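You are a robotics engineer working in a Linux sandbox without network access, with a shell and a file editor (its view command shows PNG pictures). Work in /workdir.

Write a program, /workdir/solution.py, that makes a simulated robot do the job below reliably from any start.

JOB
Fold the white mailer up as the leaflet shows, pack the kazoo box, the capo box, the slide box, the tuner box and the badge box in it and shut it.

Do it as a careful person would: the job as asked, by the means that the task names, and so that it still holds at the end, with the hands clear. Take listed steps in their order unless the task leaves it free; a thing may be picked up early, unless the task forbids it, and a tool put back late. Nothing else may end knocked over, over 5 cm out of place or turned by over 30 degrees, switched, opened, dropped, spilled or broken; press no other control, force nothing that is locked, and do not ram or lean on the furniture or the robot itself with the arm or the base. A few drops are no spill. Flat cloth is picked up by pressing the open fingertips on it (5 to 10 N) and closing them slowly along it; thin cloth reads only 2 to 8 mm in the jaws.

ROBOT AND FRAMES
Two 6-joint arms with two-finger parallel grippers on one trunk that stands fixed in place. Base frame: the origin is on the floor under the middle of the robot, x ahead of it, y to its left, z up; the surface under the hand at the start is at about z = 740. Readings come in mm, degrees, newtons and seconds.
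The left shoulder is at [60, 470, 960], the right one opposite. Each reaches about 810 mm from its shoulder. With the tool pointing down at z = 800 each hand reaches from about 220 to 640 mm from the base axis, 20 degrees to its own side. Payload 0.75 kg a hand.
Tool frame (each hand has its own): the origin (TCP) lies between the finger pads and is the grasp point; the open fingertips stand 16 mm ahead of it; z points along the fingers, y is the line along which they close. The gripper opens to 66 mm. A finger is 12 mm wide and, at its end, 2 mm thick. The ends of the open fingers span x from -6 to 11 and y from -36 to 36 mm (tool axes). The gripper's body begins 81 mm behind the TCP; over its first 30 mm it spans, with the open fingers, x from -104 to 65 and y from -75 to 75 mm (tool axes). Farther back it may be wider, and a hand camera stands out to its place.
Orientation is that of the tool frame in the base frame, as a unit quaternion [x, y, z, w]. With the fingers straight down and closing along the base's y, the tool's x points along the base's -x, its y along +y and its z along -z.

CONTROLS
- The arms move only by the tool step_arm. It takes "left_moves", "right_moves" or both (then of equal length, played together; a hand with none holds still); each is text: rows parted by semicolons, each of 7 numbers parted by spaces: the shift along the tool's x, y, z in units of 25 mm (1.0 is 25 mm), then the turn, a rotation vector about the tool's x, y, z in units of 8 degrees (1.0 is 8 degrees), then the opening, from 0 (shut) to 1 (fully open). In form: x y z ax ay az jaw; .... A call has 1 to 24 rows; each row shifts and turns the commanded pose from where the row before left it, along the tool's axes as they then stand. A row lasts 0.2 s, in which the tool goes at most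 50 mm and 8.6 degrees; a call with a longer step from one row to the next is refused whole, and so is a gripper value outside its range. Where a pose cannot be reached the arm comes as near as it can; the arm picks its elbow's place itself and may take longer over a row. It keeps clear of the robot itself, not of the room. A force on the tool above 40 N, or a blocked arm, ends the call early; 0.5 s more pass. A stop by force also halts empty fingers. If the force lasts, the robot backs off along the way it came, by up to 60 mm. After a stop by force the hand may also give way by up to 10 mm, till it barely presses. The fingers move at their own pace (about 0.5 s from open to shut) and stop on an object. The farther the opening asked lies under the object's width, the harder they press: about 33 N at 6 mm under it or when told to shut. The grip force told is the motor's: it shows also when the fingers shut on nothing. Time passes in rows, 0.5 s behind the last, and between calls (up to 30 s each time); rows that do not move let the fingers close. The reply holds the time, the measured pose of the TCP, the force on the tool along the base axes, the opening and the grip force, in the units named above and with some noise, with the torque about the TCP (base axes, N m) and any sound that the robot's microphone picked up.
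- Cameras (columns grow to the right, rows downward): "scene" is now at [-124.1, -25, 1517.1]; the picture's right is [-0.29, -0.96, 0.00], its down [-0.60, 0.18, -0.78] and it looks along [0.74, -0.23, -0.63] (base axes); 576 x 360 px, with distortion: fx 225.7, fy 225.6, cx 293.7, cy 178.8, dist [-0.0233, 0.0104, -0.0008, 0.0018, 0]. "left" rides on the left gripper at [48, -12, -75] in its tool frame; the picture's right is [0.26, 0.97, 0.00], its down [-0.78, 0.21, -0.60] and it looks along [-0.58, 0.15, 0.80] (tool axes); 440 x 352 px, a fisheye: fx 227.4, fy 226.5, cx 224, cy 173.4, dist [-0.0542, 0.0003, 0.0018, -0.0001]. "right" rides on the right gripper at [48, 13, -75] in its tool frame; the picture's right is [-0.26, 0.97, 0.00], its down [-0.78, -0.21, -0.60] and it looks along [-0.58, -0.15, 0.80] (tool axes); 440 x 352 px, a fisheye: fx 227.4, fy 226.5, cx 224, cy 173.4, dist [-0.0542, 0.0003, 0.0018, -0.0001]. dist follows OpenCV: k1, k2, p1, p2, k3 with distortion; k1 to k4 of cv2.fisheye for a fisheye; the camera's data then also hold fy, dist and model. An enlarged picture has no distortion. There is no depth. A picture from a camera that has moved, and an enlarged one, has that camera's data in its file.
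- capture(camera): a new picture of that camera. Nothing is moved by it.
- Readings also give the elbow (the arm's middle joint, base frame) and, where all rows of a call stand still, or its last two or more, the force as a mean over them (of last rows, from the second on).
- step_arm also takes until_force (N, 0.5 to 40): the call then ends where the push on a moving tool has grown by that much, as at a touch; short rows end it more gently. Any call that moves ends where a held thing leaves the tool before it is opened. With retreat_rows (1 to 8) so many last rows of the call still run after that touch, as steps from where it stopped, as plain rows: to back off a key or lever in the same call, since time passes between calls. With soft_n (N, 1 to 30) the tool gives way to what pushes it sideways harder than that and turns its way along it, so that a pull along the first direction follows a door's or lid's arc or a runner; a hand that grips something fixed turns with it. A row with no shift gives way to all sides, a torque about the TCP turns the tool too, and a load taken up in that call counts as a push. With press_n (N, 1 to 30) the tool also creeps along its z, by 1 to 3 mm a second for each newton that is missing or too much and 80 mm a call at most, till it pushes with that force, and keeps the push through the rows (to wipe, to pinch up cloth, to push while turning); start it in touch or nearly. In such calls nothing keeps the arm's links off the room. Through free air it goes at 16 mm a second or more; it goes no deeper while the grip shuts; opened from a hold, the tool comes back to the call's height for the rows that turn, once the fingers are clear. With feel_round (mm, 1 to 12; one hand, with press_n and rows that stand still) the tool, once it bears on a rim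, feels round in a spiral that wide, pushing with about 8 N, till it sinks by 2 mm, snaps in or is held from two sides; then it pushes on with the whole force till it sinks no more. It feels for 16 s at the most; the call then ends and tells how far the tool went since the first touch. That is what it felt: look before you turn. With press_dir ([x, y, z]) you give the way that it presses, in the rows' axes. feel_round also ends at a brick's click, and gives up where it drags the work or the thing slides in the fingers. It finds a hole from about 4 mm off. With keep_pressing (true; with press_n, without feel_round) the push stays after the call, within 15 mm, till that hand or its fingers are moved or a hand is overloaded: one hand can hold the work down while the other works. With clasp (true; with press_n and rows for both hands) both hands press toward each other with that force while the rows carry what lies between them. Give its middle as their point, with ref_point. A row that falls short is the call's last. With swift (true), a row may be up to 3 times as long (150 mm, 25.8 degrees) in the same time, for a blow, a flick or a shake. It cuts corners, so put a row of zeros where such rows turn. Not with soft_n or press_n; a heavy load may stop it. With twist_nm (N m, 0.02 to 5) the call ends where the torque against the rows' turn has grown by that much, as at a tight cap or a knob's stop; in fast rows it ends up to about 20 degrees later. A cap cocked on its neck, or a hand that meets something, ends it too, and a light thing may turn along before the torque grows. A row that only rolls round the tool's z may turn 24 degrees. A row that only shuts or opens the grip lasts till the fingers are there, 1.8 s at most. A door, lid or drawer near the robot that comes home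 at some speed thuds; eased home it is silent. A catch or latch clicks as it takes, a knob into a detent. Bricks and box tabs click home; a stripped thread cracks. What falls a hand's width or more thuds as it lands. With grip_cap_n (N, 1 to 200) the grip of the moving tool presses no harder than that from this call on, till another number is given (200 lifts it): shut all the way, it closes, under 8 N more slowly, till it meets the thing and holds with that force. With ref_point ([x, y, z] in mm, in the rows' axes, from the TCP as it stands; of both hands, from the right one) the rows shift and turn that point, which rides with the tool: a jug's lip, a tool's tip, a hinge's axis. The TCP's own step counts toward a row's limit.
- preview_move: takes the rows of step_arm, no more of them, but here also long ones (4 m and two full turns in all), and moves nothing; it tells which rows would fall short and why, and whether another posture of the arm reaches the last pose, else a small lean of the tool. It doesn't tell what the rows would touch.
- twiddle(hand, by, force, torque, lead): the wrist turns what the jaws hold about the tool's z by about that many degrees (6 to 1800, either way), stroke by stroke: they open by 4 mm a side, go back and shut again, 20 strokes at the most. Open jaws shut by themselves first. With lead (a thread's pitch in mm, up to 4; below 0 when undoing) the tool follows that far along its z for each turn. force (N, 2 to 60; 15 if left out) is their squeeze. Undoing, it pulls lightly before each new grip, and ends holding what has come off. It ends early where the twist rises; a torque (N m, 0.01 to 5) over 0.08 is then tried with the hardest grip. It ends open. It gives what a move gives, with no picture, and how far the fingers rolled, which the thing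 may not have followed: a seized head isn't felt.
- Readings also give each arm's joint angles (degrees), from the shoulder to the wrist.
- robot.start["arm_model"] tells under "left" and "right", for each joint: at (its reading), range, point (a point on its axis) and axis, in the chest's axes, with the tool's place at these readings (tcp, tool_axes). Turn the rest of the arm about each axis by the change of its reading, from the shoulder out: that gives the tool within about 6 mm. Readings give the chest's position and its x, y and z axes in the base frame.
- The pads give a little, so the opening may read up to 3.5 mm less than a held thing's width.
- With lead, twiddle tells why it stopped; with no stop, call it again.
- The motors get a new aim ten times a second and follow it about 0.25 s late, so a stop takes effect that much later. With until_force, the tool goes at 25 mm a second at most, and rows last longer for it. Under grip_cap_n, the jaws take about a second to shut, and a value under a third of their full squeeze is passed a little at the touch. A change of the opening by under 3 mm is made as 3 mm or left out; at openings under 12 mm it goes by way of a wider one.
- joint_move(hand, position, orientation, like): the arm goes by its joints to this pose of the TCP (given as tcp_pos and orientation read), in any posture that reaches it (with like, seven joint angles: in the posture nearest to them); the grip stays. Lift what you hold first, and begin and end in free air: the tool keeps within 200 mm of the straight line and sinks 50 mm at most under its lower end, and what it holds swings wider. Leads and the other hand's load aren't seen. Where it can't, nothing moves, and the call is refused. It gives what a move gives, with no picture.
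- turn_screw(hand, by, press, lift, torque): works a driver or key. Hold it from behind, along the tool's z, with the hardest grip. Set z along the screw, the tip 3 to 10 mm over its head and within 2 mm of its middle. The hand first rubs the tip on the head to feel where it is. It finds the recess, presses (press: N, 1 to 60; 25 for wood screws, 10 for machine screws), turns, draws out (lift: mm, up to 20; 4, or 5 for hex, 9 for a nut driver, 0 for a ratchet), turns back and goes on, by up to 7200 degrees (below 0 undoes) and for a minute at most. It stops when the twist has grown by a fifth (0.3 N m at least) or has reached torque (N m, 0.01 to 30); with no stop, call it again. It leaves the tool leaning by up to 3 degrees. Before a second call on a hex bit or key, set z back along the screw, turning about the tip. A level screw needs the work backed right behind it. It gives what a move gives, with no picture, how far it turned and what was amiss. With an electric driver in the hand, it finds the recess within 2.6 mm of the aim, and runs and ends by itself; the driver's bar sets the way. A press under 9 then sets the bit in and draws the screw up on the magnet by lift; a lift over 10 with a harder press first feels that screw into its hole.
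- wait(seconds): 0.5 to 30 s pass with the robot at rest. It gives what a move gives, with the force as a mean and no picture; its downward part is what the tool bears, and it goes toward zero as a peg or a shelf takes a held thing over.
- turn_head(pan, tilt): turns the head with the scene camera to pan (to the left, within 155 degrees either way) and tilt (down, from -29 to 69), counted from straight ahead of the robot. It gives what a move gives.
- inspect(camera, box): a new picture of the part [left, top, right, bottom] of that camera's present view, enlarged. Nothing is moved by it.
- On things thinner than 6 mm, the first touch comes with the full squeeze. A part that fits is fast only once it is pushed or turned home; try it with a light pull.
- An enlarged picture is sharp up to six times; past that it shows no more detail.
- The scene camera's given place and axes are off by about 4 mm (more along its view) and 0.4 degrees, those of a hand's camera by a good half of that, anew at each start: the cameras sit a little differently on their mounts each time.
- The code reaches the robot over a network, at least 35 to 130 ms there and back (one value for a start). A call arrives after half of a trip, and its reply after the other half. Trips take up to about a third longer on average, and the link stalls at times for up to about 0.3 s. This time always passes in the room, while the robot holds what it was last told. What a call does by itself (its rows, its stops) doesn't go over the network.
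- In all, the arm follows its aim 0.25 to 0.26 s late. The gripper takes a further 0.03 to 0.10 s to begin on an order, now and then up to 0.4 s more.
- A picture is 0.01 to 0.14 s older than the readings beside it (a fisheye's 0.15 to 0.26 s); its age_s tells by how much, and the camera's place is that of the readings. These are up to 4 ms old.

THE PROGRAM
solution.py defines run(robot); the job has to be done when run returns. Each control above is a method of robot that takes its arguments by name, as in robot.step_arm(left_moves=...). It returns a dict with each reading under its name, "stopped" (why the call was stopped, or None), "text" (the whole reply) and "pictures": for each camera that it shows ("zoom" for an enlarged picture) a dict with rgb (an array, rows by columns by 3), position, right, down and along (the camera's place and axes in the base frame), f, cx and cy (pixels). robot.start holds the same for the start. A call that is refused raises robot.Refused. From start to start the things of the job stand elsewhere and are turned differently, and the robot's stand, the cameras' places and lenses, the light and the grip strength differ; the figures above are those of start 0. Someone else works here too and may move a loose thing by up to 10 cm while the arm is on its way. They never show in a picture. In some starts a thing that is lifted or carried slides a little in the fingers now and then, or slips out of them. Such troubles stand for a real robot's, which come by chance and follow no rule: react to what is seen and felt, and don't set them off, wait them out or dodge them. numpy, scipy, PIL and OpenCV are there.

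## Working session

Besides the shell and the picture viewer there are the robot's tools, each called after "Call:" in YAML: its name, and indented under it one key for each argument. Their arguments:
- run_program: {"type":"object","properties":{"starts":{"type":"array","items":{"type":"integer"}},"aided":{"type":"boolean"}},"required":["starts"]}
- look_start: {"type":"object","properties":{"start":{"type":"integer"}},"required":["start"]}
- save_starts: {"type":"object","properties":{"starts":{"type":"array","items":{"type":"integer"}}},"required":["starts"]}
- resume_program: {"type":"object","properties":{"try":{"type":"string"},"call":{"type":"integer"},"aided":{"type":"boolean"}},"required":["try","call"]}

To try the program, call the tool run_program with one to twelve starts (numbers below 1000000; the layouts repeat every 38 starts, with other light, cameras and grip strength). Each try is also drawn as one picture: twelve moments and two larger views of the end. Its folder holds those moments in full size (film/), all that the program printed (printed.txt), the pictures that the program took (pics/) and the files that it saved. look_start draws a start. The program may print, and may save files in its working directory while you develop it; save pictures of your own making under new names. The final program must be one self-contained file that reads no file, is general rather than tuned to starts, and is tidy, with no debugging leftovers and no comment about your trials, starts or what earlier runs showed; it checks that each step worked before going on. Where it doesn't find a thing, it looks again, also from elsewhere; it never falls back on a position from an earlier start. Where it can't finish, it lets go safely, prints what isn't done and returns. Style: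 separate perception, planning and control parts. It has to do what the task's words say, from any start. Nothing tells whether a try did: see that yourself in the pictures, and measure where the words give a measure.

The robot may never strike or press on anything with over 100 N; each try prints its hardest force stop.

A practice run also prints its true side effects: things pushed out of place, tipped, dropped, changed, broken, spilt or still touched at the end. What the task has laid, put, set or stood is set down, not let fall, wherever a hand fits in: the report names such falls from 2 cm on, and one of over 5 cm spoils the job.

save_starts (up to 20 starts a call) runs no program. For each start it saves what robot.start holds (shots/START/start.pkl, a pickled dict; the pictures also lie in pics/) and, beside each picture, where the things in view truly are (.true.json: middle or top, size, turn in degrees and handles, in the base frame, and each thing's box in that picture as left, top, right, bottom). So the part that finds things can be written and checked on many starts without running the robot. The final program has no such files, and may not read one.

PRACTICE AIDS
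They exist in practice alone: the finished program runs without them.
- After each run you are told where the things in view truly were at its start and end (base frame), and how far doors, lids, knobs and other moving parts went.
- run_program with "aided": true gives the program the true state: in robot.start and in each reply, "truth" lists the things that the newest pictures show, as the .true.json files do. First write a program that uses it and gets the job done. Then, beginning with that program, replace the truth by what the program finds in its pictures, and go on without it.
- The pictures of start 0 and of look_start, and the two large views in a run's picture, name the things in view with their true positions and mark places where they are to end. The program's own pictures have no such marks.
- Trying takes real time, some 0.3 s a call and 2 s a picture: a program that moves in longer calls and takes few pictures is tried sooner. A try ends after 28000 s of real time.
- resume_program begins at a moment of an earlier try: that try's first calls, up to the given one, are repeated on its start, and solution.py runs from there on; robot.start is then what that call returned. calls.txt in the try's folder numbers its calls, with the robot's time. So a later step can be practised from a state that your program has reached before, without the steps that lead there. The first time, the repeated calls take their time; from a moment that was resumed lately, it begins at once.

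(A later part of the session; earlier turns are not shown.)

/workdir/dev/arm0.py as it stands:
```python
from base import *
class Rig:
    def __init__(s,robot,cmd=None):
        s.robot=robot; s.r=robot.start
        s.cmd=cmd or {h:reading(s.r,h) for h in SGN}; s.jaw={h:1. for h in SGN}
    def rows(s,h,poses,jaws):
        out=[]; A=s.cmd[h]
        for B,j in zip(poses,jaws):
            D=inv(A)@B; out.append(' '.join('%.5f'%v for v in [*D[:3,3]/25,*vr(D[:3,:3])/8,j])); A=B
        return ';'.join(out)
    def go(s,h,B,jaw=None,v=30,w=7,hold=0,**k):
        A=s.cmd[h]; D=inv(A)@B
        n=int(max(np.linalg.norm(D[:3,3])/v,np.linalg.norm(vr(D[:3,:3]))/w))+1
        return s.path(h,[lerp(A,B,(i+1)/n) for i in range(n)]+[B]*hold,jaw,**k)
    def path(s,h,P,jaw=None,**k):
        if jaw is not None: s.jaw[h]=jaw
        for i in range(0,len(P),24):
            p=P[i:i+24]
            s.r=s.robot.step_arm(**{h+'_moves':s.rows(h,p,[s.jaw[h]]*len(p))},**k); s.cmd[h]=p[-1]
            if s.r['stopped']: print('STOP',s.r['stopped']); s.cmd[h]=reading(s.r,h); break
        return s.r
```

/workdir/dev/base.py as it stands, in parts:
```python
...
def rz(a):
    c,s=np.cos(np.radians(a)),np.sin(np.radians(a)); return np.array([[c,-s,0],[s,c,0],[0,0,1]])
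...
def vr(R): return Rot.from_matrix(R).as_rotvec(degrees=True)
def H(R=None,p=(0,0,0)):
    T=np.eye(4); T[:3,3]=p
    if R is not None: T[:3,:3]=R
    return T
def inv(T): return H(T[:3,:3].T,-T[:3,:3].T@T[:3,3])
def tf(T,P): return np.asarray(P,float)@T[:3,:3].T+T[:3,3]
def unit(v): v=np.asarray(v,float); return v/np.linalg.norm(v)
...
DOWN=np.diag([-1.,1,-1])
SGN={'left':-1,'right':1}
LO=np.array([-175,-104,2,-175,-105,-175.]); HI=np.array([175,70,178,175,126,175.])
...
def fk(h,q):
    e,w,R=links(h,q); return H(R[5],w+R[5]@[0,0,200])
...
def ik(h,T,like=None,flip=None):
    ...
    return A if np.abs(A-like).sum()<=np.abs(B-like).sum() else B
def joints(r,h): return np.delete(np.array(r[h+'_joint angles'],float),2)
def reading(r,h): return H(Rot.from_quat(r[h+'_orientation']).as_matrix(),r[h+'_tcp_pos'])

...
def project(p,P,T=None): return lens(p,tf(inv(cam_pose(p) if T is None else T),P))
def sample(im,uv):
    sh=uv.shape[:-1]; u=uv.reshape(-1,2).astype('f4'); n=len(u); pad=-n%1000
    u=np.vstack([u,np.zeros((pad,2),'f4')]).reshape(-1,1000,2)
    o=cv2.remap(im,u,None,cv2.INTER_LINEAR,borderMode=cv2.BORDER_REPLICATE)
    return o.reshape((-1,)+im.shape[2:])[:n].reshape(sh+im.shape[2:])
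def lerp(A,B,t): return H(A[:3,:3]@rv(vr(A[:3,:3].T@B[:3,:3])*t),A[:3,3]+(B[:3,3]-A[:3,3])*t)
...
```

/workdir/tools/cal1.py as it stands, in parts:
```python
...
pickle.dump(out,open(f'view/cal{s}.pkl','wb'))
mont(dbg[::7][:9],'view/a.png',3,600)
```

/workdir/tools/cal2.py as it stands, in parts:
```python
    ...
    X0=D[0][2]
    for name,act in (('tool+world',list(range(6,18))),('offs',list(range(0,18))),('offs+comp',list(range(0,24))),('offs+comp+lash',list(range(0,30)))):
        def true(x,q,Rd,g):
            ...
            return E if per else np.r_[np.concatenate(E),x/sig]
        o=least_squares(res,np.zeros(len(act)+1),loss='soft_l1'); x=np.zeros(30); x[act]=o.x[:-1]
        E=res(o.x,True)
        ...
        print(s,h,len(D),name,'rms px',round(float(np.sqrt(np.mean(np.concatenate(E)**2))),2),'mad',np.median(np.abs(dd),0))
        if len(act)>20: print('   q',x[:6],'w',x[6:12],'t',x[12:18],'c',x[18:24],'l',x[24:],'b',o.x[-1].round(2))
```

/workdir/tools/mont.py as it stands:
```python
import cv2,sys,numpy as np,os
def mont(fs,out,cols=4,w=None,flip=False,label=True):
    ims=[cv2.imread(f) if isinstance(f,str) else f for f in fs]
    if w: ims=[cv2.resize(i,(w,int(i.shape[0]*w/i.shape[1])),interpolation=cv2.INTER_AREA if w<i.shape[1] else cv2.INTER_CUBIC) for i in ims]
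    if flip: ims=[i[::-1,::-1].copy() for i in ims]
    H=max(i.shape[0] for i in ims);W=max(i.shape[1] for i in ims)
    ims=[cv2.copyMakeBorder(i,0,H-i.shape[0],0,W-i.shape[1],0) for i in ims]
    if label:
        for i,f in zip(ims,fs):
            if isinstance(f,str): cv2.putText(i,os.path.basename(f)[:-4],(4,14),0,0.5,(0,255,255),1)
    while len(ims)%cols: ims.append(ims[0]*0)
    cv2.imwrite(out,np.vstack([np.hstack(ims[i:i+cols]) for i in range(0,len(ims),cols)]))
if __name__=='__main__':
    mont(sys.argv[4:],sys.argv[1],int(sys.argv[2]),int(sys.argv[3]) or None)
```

```bash
cd /workdir; python3 - <<'E'
import re
s=open('tools/cal2.py').read()
s=s.replace("(('tool+world',list(range(6,18))),('offs',list(range(0,18))),('offs+comp',list(range(0,24))),('offs+comp+lash',list(range(0,30))))","(('offs',list(range(0,9))+[12,13,14,15,16,17]),)")
s=s.replace("o=least_squares(res,np.zeros(len(act)+1),loss='soft_l1')","o=least_squares(res,np.zeros(len(act)+1),loss='soft_l1'); o=least_squares(res,o.x,loss='cauchy',f_scale=.3)")
s=s.replace("if len(act)>20:","print('  ',np.array([np.sqrt(np.mean(e**2)) for e in E]).round(1)); print('   dz',dd[:,2].round(1))\n        if 1:")
open('tools/cal3.py','w').write(s)
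E
python3 tools/cal3.py
```

```text
24 right 34 offs rms px 1.19 mad [0.96 0.64 0.61 0.11 0.21 0.11]
   [0.3 0.3 0.2 0.2 0.2 0.2 0.4 0.2 0.2 0.3 0.4 0.4 0.3 0.2 0.3 0.3 0.6 0.2 0.3 0.4 0.3 0.3 0.5 0.2 0.4 0.8 0.3 0.3 0.3 6.8 0.5 0.2 0.2 0.3]
   dz [-1.7  0.3  0.3 -0.8 -0.3 -1.2  1.4 -0.7 -0.4  0.2  0.5  0.3 -0.9  0.7  0.6  1.6  0.4  0.5 -0.4  1.3  0.2 -0.   0.2 -0.3 -0.6 -1.6 -1.4 -1.2  0.8 -8.2 -5.1 -0.4  0.4 -1.6]
   q [ 1.18  0.32 -0.07 -2.8   1.29  1.96] w [7.4  1.12 1.41 0.   0.   0.  ] t [ 1.47  1.81  1.11 -0.06  0.12  0.06] c [0. 0. 0. 0. 0. 0.] l [0. 0. 0. 0. 0. 0.] b 0.6
24 left 22 offs rms px 0.35 mad [0.64 0.48 0.69 0.09 0.1  0.07]
   [0.3 0.3 0.3 0.3 0.2 0.2 0.2 0.4 0.2 0.5 0.3 0.3 0.3 0.3 0.3 0.3 0.6 0.3 0.3 0.6 0.5 0.5]
   dz [ 0.7  0.4 -0.7  0.7 -1.   1.1 -0.6  1.9 -2.5 -0.1 -1.1 -0.6  0.7 -0.1 -0.5 -0.5 -1.2  0.2  0.8  0.3  0.5  1.5]
   q [-0.72 -0.1   0.21  1.85  1.23 -0.49] w [0.46 2.51 0.73 0.   0.   0.  ] t [-0.31 -2.06  3.48  0.02 -0.18 -0.8 ] c [0. 0. 0. 0. 0. 0.] l [0. 0. 0. 0. 0. 0.] b 0.43
22 right 33 offs rms px 0.42 mad [1.   0.56 0.46 0.09 0.23 0.1 ]
   [0.4 0.4 0.3 0.2 0.3 0.5 0.3 0.7 0.2 0.3 0.4 0.4 0.3 0.4 0.6 0.3 0.4 0.3 0.4 0.3 0.5 0.4 0.4 0.3 0.2 0.3 0.4 0.5 0.2 0.4 0.4 1.  0.3]
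   dz [ 0.6 -0.2 -0.6  1.1  0.6  1.8 -0.1 -3.8  0.8  0.4  0.3  0.5  0.3 -0.1 -1.7  0.3  0.3  2.6 -0.7 -0.4 -0.2  0.9 -1.3  0.1 -0.9 -0.2 -0.4  0.   0.   0.8 -0.3 -0.5 -0.7]
   q [-0.71 -0.16  0.25  1.55 -0.11 -1.29] w [-0.66  2.02  1.23  0.    0.    0.  ] t [-0.68  0.82 -2.65  0.09 -0.14  0.21] c [0. 0. 0. 0. 0. 0.] l [0. 0. 0. 0. 0. 0.] b 0.87
22 left 14 offs rms px 0.76 mad [0.54 1.26 0.55 0.13 0.05 0.08]
   [0.3 0.4 0.4 0.3 0.4 1.7 0.4 0.3 0.2 0.3 0.5 0.3 0.4 1.8]
   dz [-0.9 -0.6  1.1  1.2  0.5  0.1  0.9  0.5 -0.1 -1.6 -0.2 -0.3  0.2 -2.5]
   q [ 0.21 -0.95  0.67  1.08 -0.21 18.53] w [ 5.09  3.16 -5.77  0.    0.    0.  ] t [ 0.62  1.14  0.42 -0.24  0.02 13.85] c [0. 0. 0. 0. 0. 0.] l [0. 0. 0. 0. 0. 0.] b 0.41
```

```bash
cd /workdir; cat > solution.py <<'E'
import sys,pickle; sys.path.insert(0,'/workdir/dev')
from arm0 import *
def zoom(robot,P,half):
    global sc
    uv=project(sc,P); return robot.inspect(camera='scene',box=[int(uv[0]-half*1.6),int(uv[1]-half),int(uv[0]+half*1.6),int(uv[1]+half)])
def run(robot):
    global sc
    g=Rig(robot); rng=np.random.default_rng(1); log=[]
    sc=robot.start['pictures']['scene']
    g.go('left',H(DOWN,[300,300,1050]))
    c=sc['position']; P=np.array([424,-250,740.]); v=unit(P-c); p=c+v*620
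    z=unit(np.cross(v,[0,0,1])); z=-z if z[1]<0 else z
    pics=[]
    for x in (v,np.cross(z,v)):
      for jaw in (1,0):
        R=np.array([x,np.cross(z,x),z]).T; T=H(R,p+z*60)
        q=ik('right',T); print(q)
        r=robot.joint_move(hand='right',position=T[:3,3],orientation=Rot.from_matrix(R).as_quat()); g.cmd['right']=T
        r=g.go('right',T,jaw=jaw,hold=3); print(joints(r,'right'),r['right_opening'])
        pics.append((r,zoom(robot,p,42)['pictures']['zoom']))
    pickle.dump(pics,open('grip.pkl','wb'))
    for h in SGN:
        q0=np.array([40,25,90,0,65,20.]); T=fk(h,q0)
        robot.joint_move(hand=h,position=T[:3,3],orientation=Rot.from_matrix(T[:3,:3]).as_quat(),like=np.insert(q0,2,0)); g.cmd[h]=T
        q=q0.copy()
        for i in range(90):
            for _ in range(100):
                amp=rng.choice([.4,1.5,6,15]); q1=q+rng.normal(0,amp,6)*[.5,.7,1,1.5,1.5,2]
                T=fk(h,q1)
                if 850<T[2,3]<1000 and 280<T[0,3]<480 and T[1,3]*SGN[h]<-50 and 25<q1[4]<100 and abs(q1[3])<70 and abs(q1[5])<120 and 30<q1[2]<130: break
            else: continue
            n=int(np.abs(q1-q).max()/rng.choice([1,3]))+1; n=min(n,22); n=max(n,int(np.abs(q1-q).sum()/8)+1)
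            if n>22: continue
            r=g.path(h,[fk(h,q+(q1-q)*(k+1)/n) for k in range(n)]); qa=ik(h,reading(r,h),q1); f=r[h+'_contact_force']
            r=robot.wait(seconds=1); qb=ik(h,reading(r,h),q1)
            log.append((h,q,q1,qa,qb,n,f)); q=q1
        g.go(h,H(DOWN,[250,-350*SGN[h],1050]))
    pickle.dump(log,open('fr.pkl','wb'))
E
```

```text
(no output)
```

Call:
run_program:
  starts: [24]

```text
start 24: the program ran to its end; ended at 598 s after 377 calls; force stops 0; side effects: none; picture: runs/008_start24/film.png
truly, at the start (base frame, mm): white mailer middle [394.0, -132.0, 741.0], turned -165.0 degrees; kazoo box middle [549.0, 202.0, 760.0], turned -100.0 degrees; white mailer inside top [395.0, -134.0, 743.0], turned -165.0 degrees; capo box middle [478.0, 219.0, 759.0], turned -107.0 degrees; slide box middle [407.0, 236.0, 761.0], turned -98.0 degrees; tuner box middle [342.0, 297.0, 760.0], turned -106.0 degrees; badge box middle [322.0, 211.0, 758.0], turned -99.0 degrees; white mailer front wall middle [364.0, -18.0, 741.0], turned to -0.0 degrees (shut 90.0, open 0.0); order board middle [434.0, 230.0, 744.0], turned -103.0 degrees; white mailer wall top middle [357.0, 11.0, 741.0], turned to -0.0 degrees (shut 90.0, open 0.0); white mailer inner wall middle [349.0, 39.0, 741.0], turned to -0.0 degrees (shut 90.0, open 0.0); white mailer right front ear middle [236.0, -52.0, 741.0], turned to -0.0 degrees (shut 90.0, open 0.0); white mailer right side middle [265.0, -166.0, 741.0], turned to 0.0 degrees (shut 90.0, open 0.0); white mailer left front ear middle [493.0, 15.0, 741.0], turned to -0.0 degrees (shut 90.0, open 0.0); white mailer left side middle [523.0, -99.0, 741.0], turned to 0.0 degrees (shut 90.0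, open 0.0); white mailer back wall middle [424.0, -247.0, 741.0], turned to -0.0 degrees (shut 90.0, open 0.0)
truly, at the end (base frame, mm): white mailer middle [394.0, -132.0, 741.0], turned -165.0 degrees; kazoo box middle [549.0, 202.0, 760.0], turned -100.0 degrees; white mailer inside top [395.0, -134.0, 743.0], turned -165.0 degrees; capo box middle [478.0, 219.0, 759.0], turned -107.0 degrees; slide box middle [407.0, 236.0, 761.0], turned -98.0 degrees; tuner box middle [342.0, 297.0, 760.0], turned -106.0 degrees; badge box middle [322.0, 211.0, 758.0], turned -99.0 degrees; white mailer right back ear middle [295.0, -280.0, 741.0], turned to 0.0 degrees (shut 90.0, open 0.0); white mailer right lid wing middle [335.0, -390.0, 741.0], turned to 0.0 degrees (shut 90.0, open 0.0); white mailer right side middle [265.0, -166.0, 741.0], turned to 0.0 degrees (shut 90.0, open 0.0); white mailer lid middle [453.0, -356.0, 741.0], turned to 0.0 degrees (shut 90.0, open 0.0); white mailer back wall middle [424.0, -247.0, 741.0], turned to -0.0 degrees (shut 90.0, open 0.0); order board middle [434.0, 230.0, 744.0], turned -103.0 degrees; white mailer lid flap middle [480.0, -461.0, 741.0], turned to 0.0 degrees (shut 90.0, open 0.0); white mailer right front ear middle [236.0, -52.0, 741.0], turned to -0.0 degrees (shut 90.0, open 0.0); white mailer left lid wing middle [572.0, -328.0, 741.0], turned to 0.0 degrees (shut 90.0, open 0.0)
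truly, parts that move: white mailer front wall turns from 90 (shut) to 0 (open) degrees: -0 at the start, -0 to -0 on the way, -0 at the end; white mailer wall top turns from 90 (shut) to 0 (open) degrees: -0 at the start, -0 to -0 on the way, -0 at the end; white mailer inner wall turns from 90 (shut) to 0 (open) degrees: -0 at the start, -0 to -0 on the way, -0 at the end; white mailer right front ear turns from 90 (shut) to 0 (open) degrees: -0 at the start, -0 to -0 on the way, -0 at the end; white mailer right side turns from 90 (shut) to 0 (open) degrees: 0 at the start, 0 to 0 on the way, 0 at the end; white mailer left front ear turns from 90 (shut) to 0 (open) degrees: -0 at the start, -0 to -0 on the way, -0 at the end; white mailer left side turns from 90 (shut) to 0 (open) degrees: 0 at the start, 0 to 0 on the way, 0 at the end; white mailer back wall turns from 90 (shut) to 0 (open) degrees: -0 at the start, -0 to -0 on the way, -0 at the end
[ 61.7185592   -4.81633993 147.74411829 176.48895266  52.97953966
 143.98346618]
[ 61.5  -3.2 147.4  -3.7 -52.7 -35.8] 66.1
[ 61.7185592   -4.81633993 147.74411829 176.48895266  52.97953966
 143.98346618]
[ 61.7  -3.3 147.6  -3.5 -52.9 -36.1] 0.0
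[  61.7185592    -4.81633993  147.74411829  176.48895266   52.97953966
 -126.01653382]
[ 61.7  -3.4 147.7  -3.4 -52.8  53.8] 66.1
[  61.7185592    -4.81633993  147.74411829  176.48895266   52.97953966
 -126.01653382]
[ 61.8  -3.4 147.7  -3.2 -52.7  53.7] 0.0
```

```bash
cd /workdir; python3 - <<'E'
import sys,pickle; sys.path.insert(0,'dev'); sys.path.insert(0,'tools')
from base import *
from mont import mont
np.set_printoptions(suppress=True,linewidth=200,precision=2)
P=pickle.load(open('runs/008_start24/grip.pkl','rb'))
def true(r):
    q=joints(r,'right'); Rd=reading(r,'right')
    return H(None,[7.4,1.12,1.41])@fk('right',q+[1.18,.32,-.07,-2.8,1.29,1.96])@inv(fk('right',q))@Rd@H(None,[1.47,1.81,1.11])
ims=[]
for i,(r,p) in enumerate(P):
    T=true(r); S=3.4
    a,z=np.meshgrid(np.arange(-130,130,1/S),np.arange(-190,40,1/S))
    X=np.stack([a*0,a,z],-1) if i<2 else np.stack([a,a*0,z],-1)
    im=sample(p['rgb'],project(p,tf(T,X)))[...,::-1]; im=(255*(im/255.)**.55).astype('u1')
    for t in range(-120,130,20): cv2.line(im,(int((t+130)*S),0),(int((t+130)*S),2000),(0,200,255) if t else (0,0,255)); cv2.putText(im,str(t),(int((t+130)*S),12),0,.4,(0,255,255))
    for t in range(-180,40,20): cv2.line(im,(0,int((t+190)*S)),(2000,int((t+190)*S)),(0,200,255) if t else (0,0,255)); cv2.putText(im,str(t),(0,int((t+190)*S)),0,.4,(0,255,255))
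    ims.append(im)
mont(ims,'view/a.png',2)
log=pickle.load(open('runs/008_start24/fr.pkl','rb'))
im=np.full((600,1800,3),255,'u1')
for h,q0,q1,qa,qb,n,f in log:
    for j in range(6):
        d=(q1-q0)[j]; e=(qa-q1)[j]; y0=150 if h=='right' else 450
        cv2.line(im,(j*300,y0),(j*300+290,y0),(0,0,0)); cv2.line(im,(j*300+150,y0-140),(j*300+150,y0+140),(0,0,0))
        cv2.circle(im,(int(j*300+150+np.arcsinh(d*2)*35),int(y0-e*80)),2,(0,0,255),-1)
        cv2.circle(im,(int(j*300+150+np.arcsinh(d*2)*35),int(y0-(qb-q1)[j]*80)),2,(255,0,0),-1)
cv2.imwrite('view/b.png',im)
for h in SGN:
    L=[l for l in log if l[0]==h]; d=np.array([l[2]-l[1] for l in L]); e=np.array([l[3]-l[2] for l in L]); e2=np.array([l[4]-l[2] for l in L])
    for j in range(6): print(h,j,'+',e[d[:,j]>3,j].mean().round(2),e[d[:,j]>3,j].std().round(2),e2[d[:,j]>3,j].mean().round(2),'-',e[d[:,j]<-3,j].mean().round(2),e[d[:,j]<-3,j].std().round(2),e2[d[:,j]<-3,j].mean().round(2))
E
```

```text
left 0 + -0.18 0.14 -0.12 - 0.06 0.09 0.01
left 1 + 0.14 0.18 0.18 - 2.06 0.3 1.97
left 2 + 0.12 0.15 0.24 - 0.92 0.1 0.81
left 3 + -0.31 0.12 -0.26 - 0.2 0.13 0.14
left 4 + -0.5 0.23 -0.45 - 0.08 0.24 0.02
left 5 + -0.26 0.12 -0.2 - 0.31 0.16 0.23
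right 0 + -0.27 0.17 -0.22 - 0.12 0.1 0.04
right 1 + 0.1 0.12 0.13 - 1.7 0.25 1.58
right 2 + -0.15 0.13 -0.03 - 0.94 0.23 0.79
right 3 + -0.08 0.13 -0.01 - 0.42 0.21 0.36
right 4 + -0.46 0.18 -0.37 - 0.29 0.2 0.22
right 5 + -0.32 0.15 -0.25 - 0.15 0.18 0.1
```

View /workdir/view/a.png

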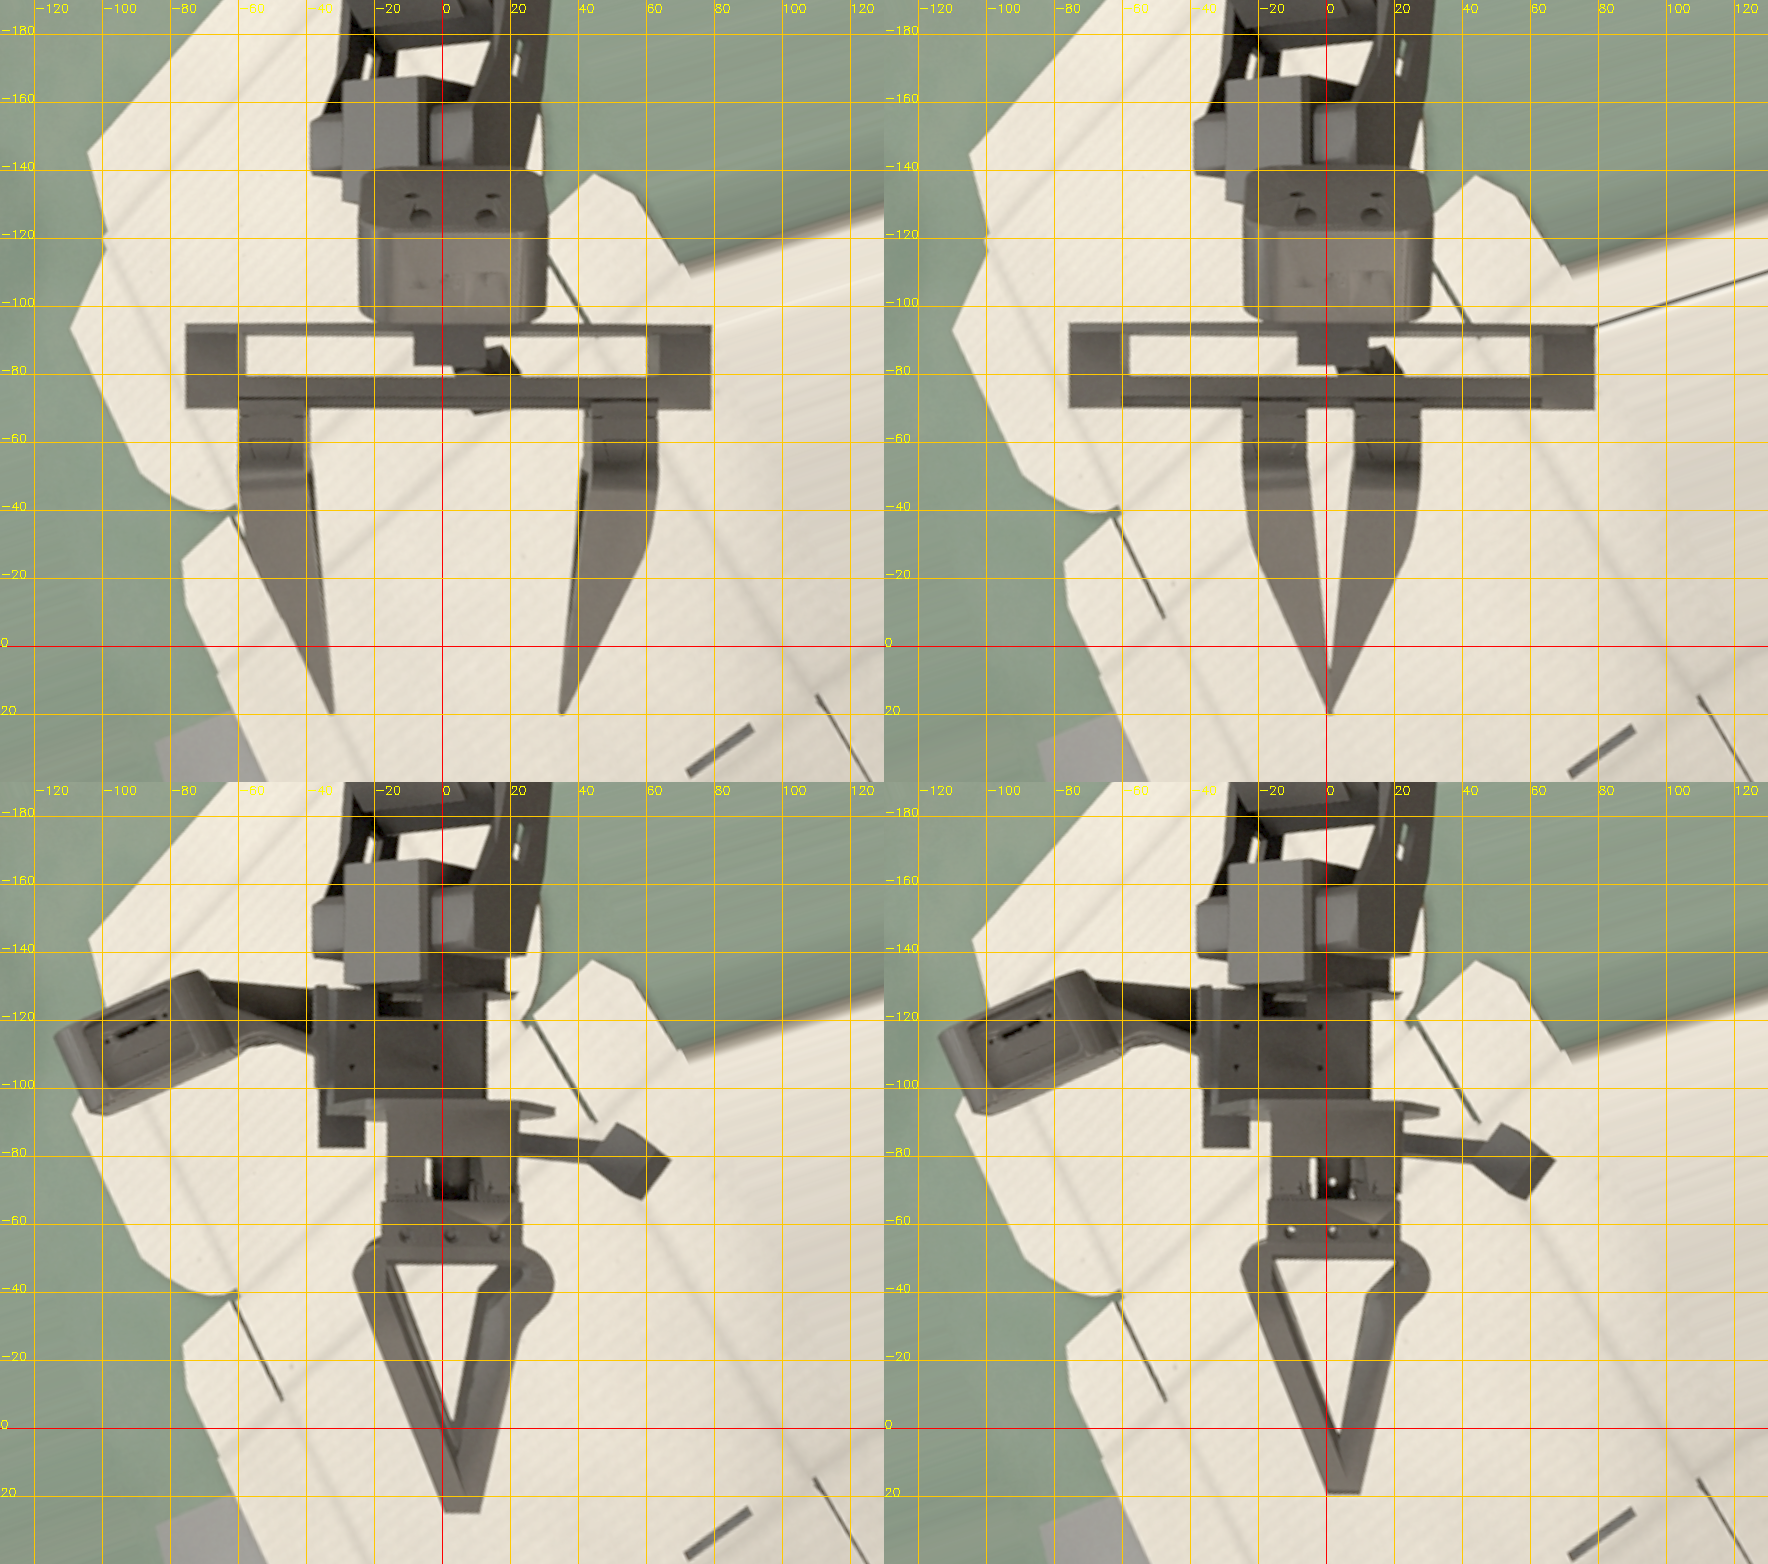

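View /workdir/view/b.png

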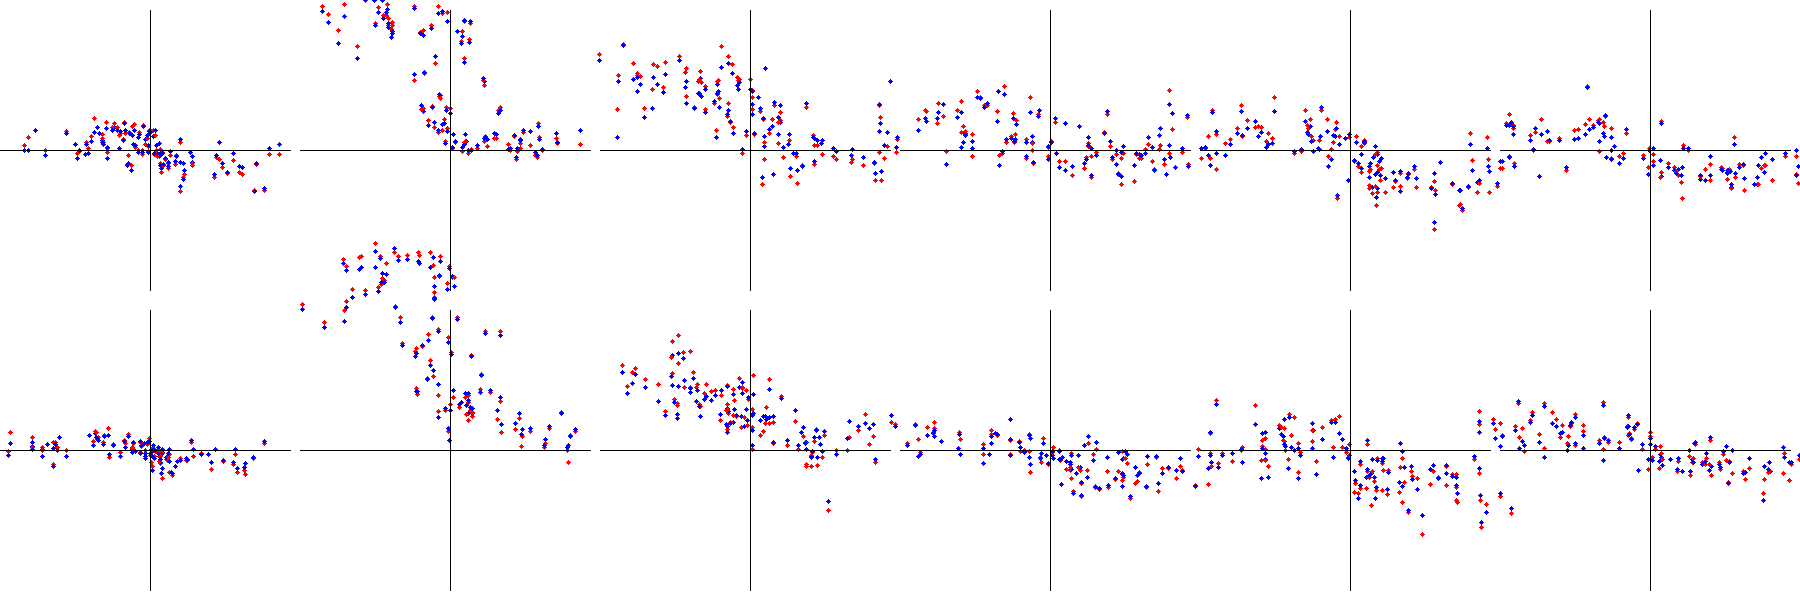

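```bash
cd /workdir; cat > dev/rig.py <<'E'
from base import *
import pickle,os
np.set_printoptions(suppress=True,linewidth=200,precision=1)
TIP=np.array([2.5,0,16.])
class Arm:
    def __init__(s,h,r):
        s.h=h; s.cal=np.zeros(12); s.jaw=1.; s.qc=ik(h,reading(r,h),joints(r,h)); s.q=s.qc.copy()
        s.up=np.array([-.2,.12,0,-.2,-.45,-.3]); s.dn=np.array([.1,1.85,.92,.3,.2,.25]); s.dir=np.zeros(6)
    def true(s,q): return H(None,s.cal[6:9])@fk(s.h,q+s.cal[:6])@H(None,s.cal[9:12])
    def solve(s,T,like=None,flip=None):
        q=ik(s.h,H(None,-s.cal[6:9])@T@H(None,-s.cal[9:12]),None if like is None else like+s.cal[:6],flip)
        return None if q is None else q-s.cal[:6]
def pose(p,z,y,off=TIP):
    z=unit(z); y=np.asarray(y,float); y=unit(y-z*(y@z)); R=np.array([np.cross(y,z),y,z]).T
    return H(R,np.asarray(p,float)-R@off)
class Rig:
    def __init__(s,robot):
        s.robot=robot; s.r=robot.start; s.a={h:Arm(h,s.r) for h in SGN}; s.n=0
    def save(s,name,**k): pickle.dump((s.a,k,s.n),open(f'state_{name}.pkl','wb')); print('SAVED',name,'t',s.r['t'],'call',s.n)
    def load(s,f): s.a,k,s.n0=pickle.load(open(f,'rb')); s.n=s.n0; return k
    def call(s,name,**k):
        s.n+=1; r=getattr(s.robot,name)(**k)
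        if 'left_tcp_pos' in r: s.r=r
        return r
    def q(s,h): return ik(h,reading(s.r,h),joints(s.r,h))
    def now(s,h): return s.a[h].true(s.q(h))
    def goal(s,h): return s.a[h].true(s.a[h].q)
    def jrun(s,Q,jaws=None,comp=True,**k):
        """Q: hand -> list of wanted joint readings"""
        rows={}; n=max(len(v) for v in Q.values()); C={}
        for h,L in Q.items():
            a=s.a[h]; L=list(L)+[L[-1]]*(n-len(L)); C[h]=[]
            for i,q in enumerate(L):
                assert (q>LO+1).all() and (q<HI-2.5).all(),('limit',h,q)
                d=q-a.q
                if comp: a.dir=np.clip(a.dir+d/.12,-1,1)
                a.q=q; C[h].append(q-(a.up+a.dn)/2+a.dir*(a.dn-a.up)/2)
        J={h:(list(jaws[h])+[jaws[h][-1]]*n if jaws and h in jaws else [s.a[h].jaw]*n) for h in Q}
        R={h:[] for h in Q}
        for i in range(n):
            m=1
            for h in Q:
                D=inv(fk(h,s.a[h].qc))@fk(h,C[h][i]); m=max(m,int(max(np.linalg.norm(D[:3,3])/47,np.linalg.norm(vr(D[:3,:3]))/8.2))+1)
            for h in Q:
                a=s.a[h]; q0=a.qc
                for j in range(m):
                    q=q0+(C[h][i]-q0)*(j+1)/m; D=inv(fk(h,a.qc))@fk(h,q); a.qc=q; a.jaw=J[h][i]
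                    R[h].append(' '.join('%.5f'%v for v in [*D[:3,3]/25,*vr(D[:3,:3])/8,a.jaw]))
        N=len(next(iter(R.values())))
        for i in range(0,N,24):
            r=s.call('step_arm',**{h+'_moves':';'.join(R[h][i:i+24]) for h in Q},**k)
            if r['stopped']: print('STOP',r['stopped'],r['text'][:200]); raise RuntimeError
            extra=[l for l in r['text'].split('\n') if 'sound' in l.lower() or 'click' in l.lower() or 'short' in l or 'heard' in l]
            if extra: print('  >>',r['t'],extra)
        return r
    def qs(s,h,P):
        a=s.a[h]; q=a.q; Q=[]
        for T in P:
            q=a.solve(T,q); assert q is not None,('reach',h,T[:3,3]); Q.append(q)
        return Q
    def seg(s,A,B,v,w=6):
        D=inv(A)@B; n=int(max(np.linalg.norm(D[:3,3])/v,np.linalg.norm(vr(D[:3,:3]))/w))+1
        return [lerp(A,B,(i+1)/n) for i in range(n)]
    def via(s,h,L,v=20,w=6):
        P=[]; A=s.goal(h)
        for B in L: P+=s.seg(A,B,v,w); A=B
        return P
    def line(s,h,*L,v=20,w=6,jaw=None,**k):
        return s.jrun({h:s.qs(h,s.via(h,L,v,w))},None if jaw is None else {h:[jaw]},**k)
    def jgo(s,h,T,flip=False,jaw=None):
        a=s.a[h]; q=a.solve(T,None,flip); assert q is not None,('reach',h,T[:3,3]); q0=a.q; n=int(np.abs(q-q0).max()/5)+1
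        return s.jrun({h:[q0+(q-q0)*(i+1)/n for i in range(n)]},None if jaw is None else {h:[jaw]})
    def grip(s,h,jaw,n=3,**k): return s.jrun({h:[s.a[h].q]*n},{h:[jaw]},**k)
    def settle(s,h,n=2,tol=.7):
        a=s.a[h]
        for _ in range(n):
            e=a.q-s.q(h)
            if np.linalg.norm(tf(s.now(h),TIP)-tf(s.goal(h),TIP))<tol: break
            e=np.where(np.abs(e)>.04,e,0); want=a.q
            for j in range(6):
                if e[j]>0 and a.dir[j]>.9: a.up[j]-=e[j]*.8
                if e[j]<0 and a.dir[j]<-.9: a.dn[j]-=e[j]*.8
            a.dir=np.where(e!=0,np.sign(e),a.dir)
            s.jrun({h:[want]})
    def tip(s,h,M=np.eye(4),off=TIP): return tf(inv(M)@s.now(h),off)
    def zoom(s,P,half=32):
        if not hasattr(s,'sc'): s.sc=s.call('capture',camera='scene')['pictures']['scene']
        uv=project(s.sc,P); u=int(np.clip(uv[0],half*1.6,575-half*1.6)); v=int(np.clip(uv[1],half,359-half))
        r=s.call('inspect',camera='scene',box=[int(u-half*1.6),int(v-half),int(u+half*1.6),int(v+half)])
        s.truth(r); return r['pictures']['zoom']
    def truth(s,r):
        if not hasattr(s,'T'): s.T={}
        s.fresh=[]
        for t in r.get('truth') or []: s.T[t['name']]=t; s.fresh.append(t['name'])
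    def angles(s):
        m=s.T['white mailer']
        return ' '.join('%s=%.0f'%(''.join(w[0] for w in n.split()[2:]),s.T[n]['now']) for n in s.fresh if 'now' in s.T[n] and n.startswith('white') and abs(s.T[n]['now'])>.6)+' M=%s %s tilt %s'%(m['centre'],m['yaw'],m['tilt'])
    def M(s):
        m=s.T['white mailer']; return H(rz(m['yaw']),[*m['centre'][:2],740])
CAL24={'right':[1.18,.32,-.07,-2.8,1.29,1.96,7.4,1.12,1.41,1.47,1.81,1.11],'left':[-.72,-.1,.21,1.85,1.23,-.49,.46,2.51,.73,-.31,-2.06,3.48]}
E
cat > solution.py <<'E'
import sys; sys.path.insert(0,'/workdir/dev')
from rig import *
def run(robot):
    g=Rig(robot); g.truth(robot.start); M=g.M()
    for h in SGN: g.a[h].cal=np.array(CAL24[h])
    L,R='left','right'
    P=lambda *a,**k: M@pose(*a,**k)
    sd=lambda a:np.sin(np.radians(a)); cd=lambda a:np.cos(np.radians(a))
    # right holds the base
    zr=[0,-.4,-1]
    g.jgo(R,P([0,20,80],zr,[0,1,0]),jaw=0.); g.settle(R)
    for z in (20,10,6,3,0,-3,-6,-10,-15):
        g.line(R,P([0,20,z],zr,[0,1,0]),v=8); print('R',z,g.tip(R,M),g.r['right_contact_force'])
    # left wedge at the inner wall's edge
    zl=[0,sd(50),-cd(50)]; yl=[1,0,0]
    W=lambda y,z: P([0,y,z],zl,[0,-1,0])
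    g.jgo(L,W(-225,70),jaw=0.); print(g.q(L)); g.line(L,W(-220,20)); g.settle(L)
    for z in (10,5,2,0,-3,-6):
        g.line(L,W(-220,z),v=8); print('L',z,g.tip(L,M),g.r['left_contact_force'])
    for y in (-210,-204,-200,-196,-192,-185,-175):
        g.line(L,W(y,-4),v=3); g.zoom(tf(M,[0,-160,0])); print('L y',y,g.tip(L,M),g.r['left_contact_force'],g.angles())
    for y,z in ((-172,2),(-168,8),(-160,16),(-150,25)):
        g.line(L,W(y,z),v=3); g.zoom(tf(M,[0,-160,0])); print('L y',y,z,g.tip(L,M),g.r['left_contact_force'],g.angles())
    g.save('a')
E
```

```text
(no output)
```

Call:
run_program:
  starts: [24]
  aided: true

```text
start 24: the program crashed; ended at 0 s after 0 calls; force stops 0; side effects: none; picture: runs/009_start24/film.png
truly, at the start (base frame, mm): white mailer middle [394.0, -132.0, 741.0], turned -165.0 degrees; kazoo box middle [549.0, 202.0, 760.0], turned -100.0 degrees; white mailer inside top [395.0, -134.0, 743.0], turned -165.0 degrees; capo box middle [478.0, 219.0, 759.0], turned -107.0 degrees; slide box middle [407.0, 236.0, 761.0], turned -98.0 degrees; tuner box middle [342.0, 297.0, 760.0], turned -106.0 degrees; badge box middle [322.0, 211.0, 758.0], turned -99.0 degrees; white mailer front wall middle [364.0, -18.0, 741.0], turned to -0.0 degrees (shut 90.0, open 0.0); order board middle [434.0, 230.0, 744.0], turned -103.0 degrees; white mailer wall top middle [357.0, 11.0, 741.0], turned to -0.0 degrees (shut 90.0, open 0.0); white mailer inner wall middle [349.0, 39.0, 741.0], turned to -0.0 degrees (shut 90.0, open 0.0); white mailer right front ear middle [236.0, -52.0, 741.0], turned to -0.0 degrees (shut 90.0, open 0.0); white mailer right side middle [265.0, -166.0, 741.0], turned to 0.0 degrees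 (shut 90.0, open 0.0); white mailer left front ear middle [493.0, 15.0, 741.0], turned to -0.0 degrees (shut 90.0, open 0.0); white mailer left side middle [523.0, -99.0, 741.0], turned to 0.0 degrees (shut 90.0, open 0.0); white mailer back wall middle [424.0, -247.0, 741.0], turned to -0.0 degrees (shut 90.0, open 0.0)
truly, at the end (base frame, mm): white mailer middle [394.0, -132.0, 741.0], turned -165.0 degrees; kazoo box middle [549.0, 202.0, 760.0], turned -100.0 degrees; white mailer inside top [395.0, -134.0, 743.0], turned -165.0 degrees; capo box middle [478.0, 219.0, 759.0], turned -107.0 degrees; slide box middle [407.0, 236.0, 761.0], turned -98.0 degrees; tuner box middle [342.0, 297.0, 760.0], turned -106.0 degrees; badge box middle [322.0, 211.0, 758.0], turned -99.0 degrees; white mailer front wall middle [364.0, -18.0, 741.0], turned to -0.0 degrees (shut 90.0, open 0.0); order board middle [434.0, 230.0, 744.0], turned -103.0 degrees; white mailer wall top middle [357.0, 11.0, 741.0], turned to -0.0 degrees (shut 90.0, open 0.0); white mailer inner wall middle [349.0, 39.0, 741.0], turned to -0.0 degrees (shut 90.0, open 0.0); white mailer right front ear middle [236.0, -52.0, 741.0], turned to -0.0 degrees (shut 90.0, open 0.0); white mailer right side middle [265.0, -166.0, 741.0], turned to 0.0 degrees (shut 90.0, open 0.0); white mailer left front ear middle [493.0, 15.0, 741.0], turned to -0.0 degrees (shut 90.0, open 0.0); white mailer left side middle [523.0, -99.0, 741.0], turned to 0.0 degrees (shut 90.0, open 0.0); white mailer back wall middle [424.0, -247.0, 741.0], turned to -0.0 degrees (shut 90.0, open 0.0)
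truly, parts that move: white mailer front wall turns from 90 (shut) to 0 (open) degrees: -0 at the start, -0 to -0 on the way, -0 at the end; white mailer wall top turns from 90 (shut) to 0 (open) degrees: -0 at the start, -0 to -0 on the way, -0 at the end; white mailer inner wall turns from 90 (shut) to 0 (open) degrees: -0 at the start, -0 to -0 on the way, -0 at the end; white mailer right front ear turns from 90 (shut) to 0 (open) degrees: -0 at the start, -0 to -0 on the way, -0 at the end; white mailer right side turns from 90 (shut) to 0 (open) degrees: 0 at the start, 0 to 0 on the way, 0 at the end; white mailer left front ear turns from 90 (shut) to 0 (open) degrees: -0 at the start, -0 to -0 on the way, -0 at the end; white mailer left side turns from 90 (shut) to 0 (open) degrees: 0 at the start, 0 to 0 on the way, 0 at the end; white mailer back wall turns from 90 (shut) to 0 (open) degrees: -0 at the start, -0 to -0 on the way, -0 at the end
Traceback (most recent call last):
  File "solution.py", line 11, in run
    g.jgo(R,P([0,20,80],zr,[0,1,0]),jaw=0.); g.settle(R)
    ~~~~~^^^^^^^^^^^^^^^^^^^^^^^^^^^^^^^^^^
  File "/workdir/dev/rig.py", line 72, in jgo
    return s.jrun({h:[q0+(q-q0)*(i+1)/n for i in range(n)]},None if jaw is None else {h:[jaw]})
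           ~~~~~~^^^^^^^^^^^^^^^^^^^^^^^^^^^^^^^^^^^^^^^^^^^^^^^^^^^^^^^^^^^^^^^^^^^^^^^^^^^^^^
  File "/workdir/dev/rig.py", line 34, in jrun
    assert (q>LO+1).all() and (q<HI-2.5).all(),('limit',h,q)
           ^^^^^^^^^^^^^^^^^^^^^^^^^^^^^^^^^^^
AssertionError: ('limit', 'right', array([  33.9,   25.7,  100.7,   30.1,   48. , -175.5]))
```

```bash
cd /workdir; cat > tools/dry.py <<'E'
"""kinematic dry run: python3 tools/dry.py START [state.pkl]"""
import sys,pickle,json,runpy,os,io,contextlib; sys.path.insert(0,'/workdir/dev')
from rig import *
import rig
class Fake:
    Refused=RuntimeError
    def __init__(s,st,state=None):
        s.start=pickle.load(open(f'/workdir/shots/{st}/start.pkl','rb')); T={}
        for c in ('scene','right','left'):
            for t in json.load(open(f'/workdir/shots/{st}/pics/000_{c}.true.json'))['things']: T[t['name']]=t
        s.start['truth']=list(T.values()); s.P={h:reading(s.start,h) for h in SGN}; s.q={h:joints(s.start,h) for h in SGN}; s.n=0; s.rows=0
        if state:
            a=pickle.load(open(state,'rb'))[0]
            for h in SGN: s.q[h]=a[h].qc; s.P[h]=fk(h,s.q[h])
            s.start=s.rep()
    def rep(s):
        r=dict(s.start); r['text']=''
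        for h in SGN:
            s.q[h]=ik(h,s.P[h],s.q[h]); r[h+'_tcp_pos']=s.P[h][:3,3]; r[h+'_orientation']=Rot.from_matrix(s.P[h][:3,:3]).as_quat(); r[h+'_joint angles']=np.insert(s.q[h],2,0)
        r['pictures']=dict(s.start['pictures'],zoom=s.start['pictures']['scene']); return r
    def step_arm(s,**k):
        s.n+=1
        for h in SGN:
            for row in (k.get(h+'_moves') or '').split(';'):
                if row: v=np.array(row.split(),float); s.P[h]=s.P[h]@H(rv(v[3:6]*8),v[:3]*25); s.q[h]=ik(h,s.P[h],s.q[h]); s.rows+=1
        return s.rep()
    def __getattr__(s,n): return lambda **k: s.rep()
f=Fake(sys.argv[1],sys.argv[2] if len(sys.argv)>2 else None)
src=open('/workdir/solution.py').read(); os.makedirs('/tmp/dry',exist_ok=True); os.chdir('/tmp/dry')
rig.Rig.settle=lambda *a,**k:None
buf=io.StringIO()
try:
    with contextlib.redirect_stdout(buf): runpy.run_path('/workdir/solution.py')['run'](f)
    print('dry ok',f.n,'calls',f.rows,'rows')
except BaseException:
    import traceback; print(buf.getvalue()[-400:]); print(''.join(traceback.format_exc().splitlines(True)[-12:]))
E
sed -i 's/zr,\[0,1,0\]/zr,[0,-1,0]/g' solution.py; python3 tools/dry.py 24
```

```text
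dry ok 30 calls 99 rows
```

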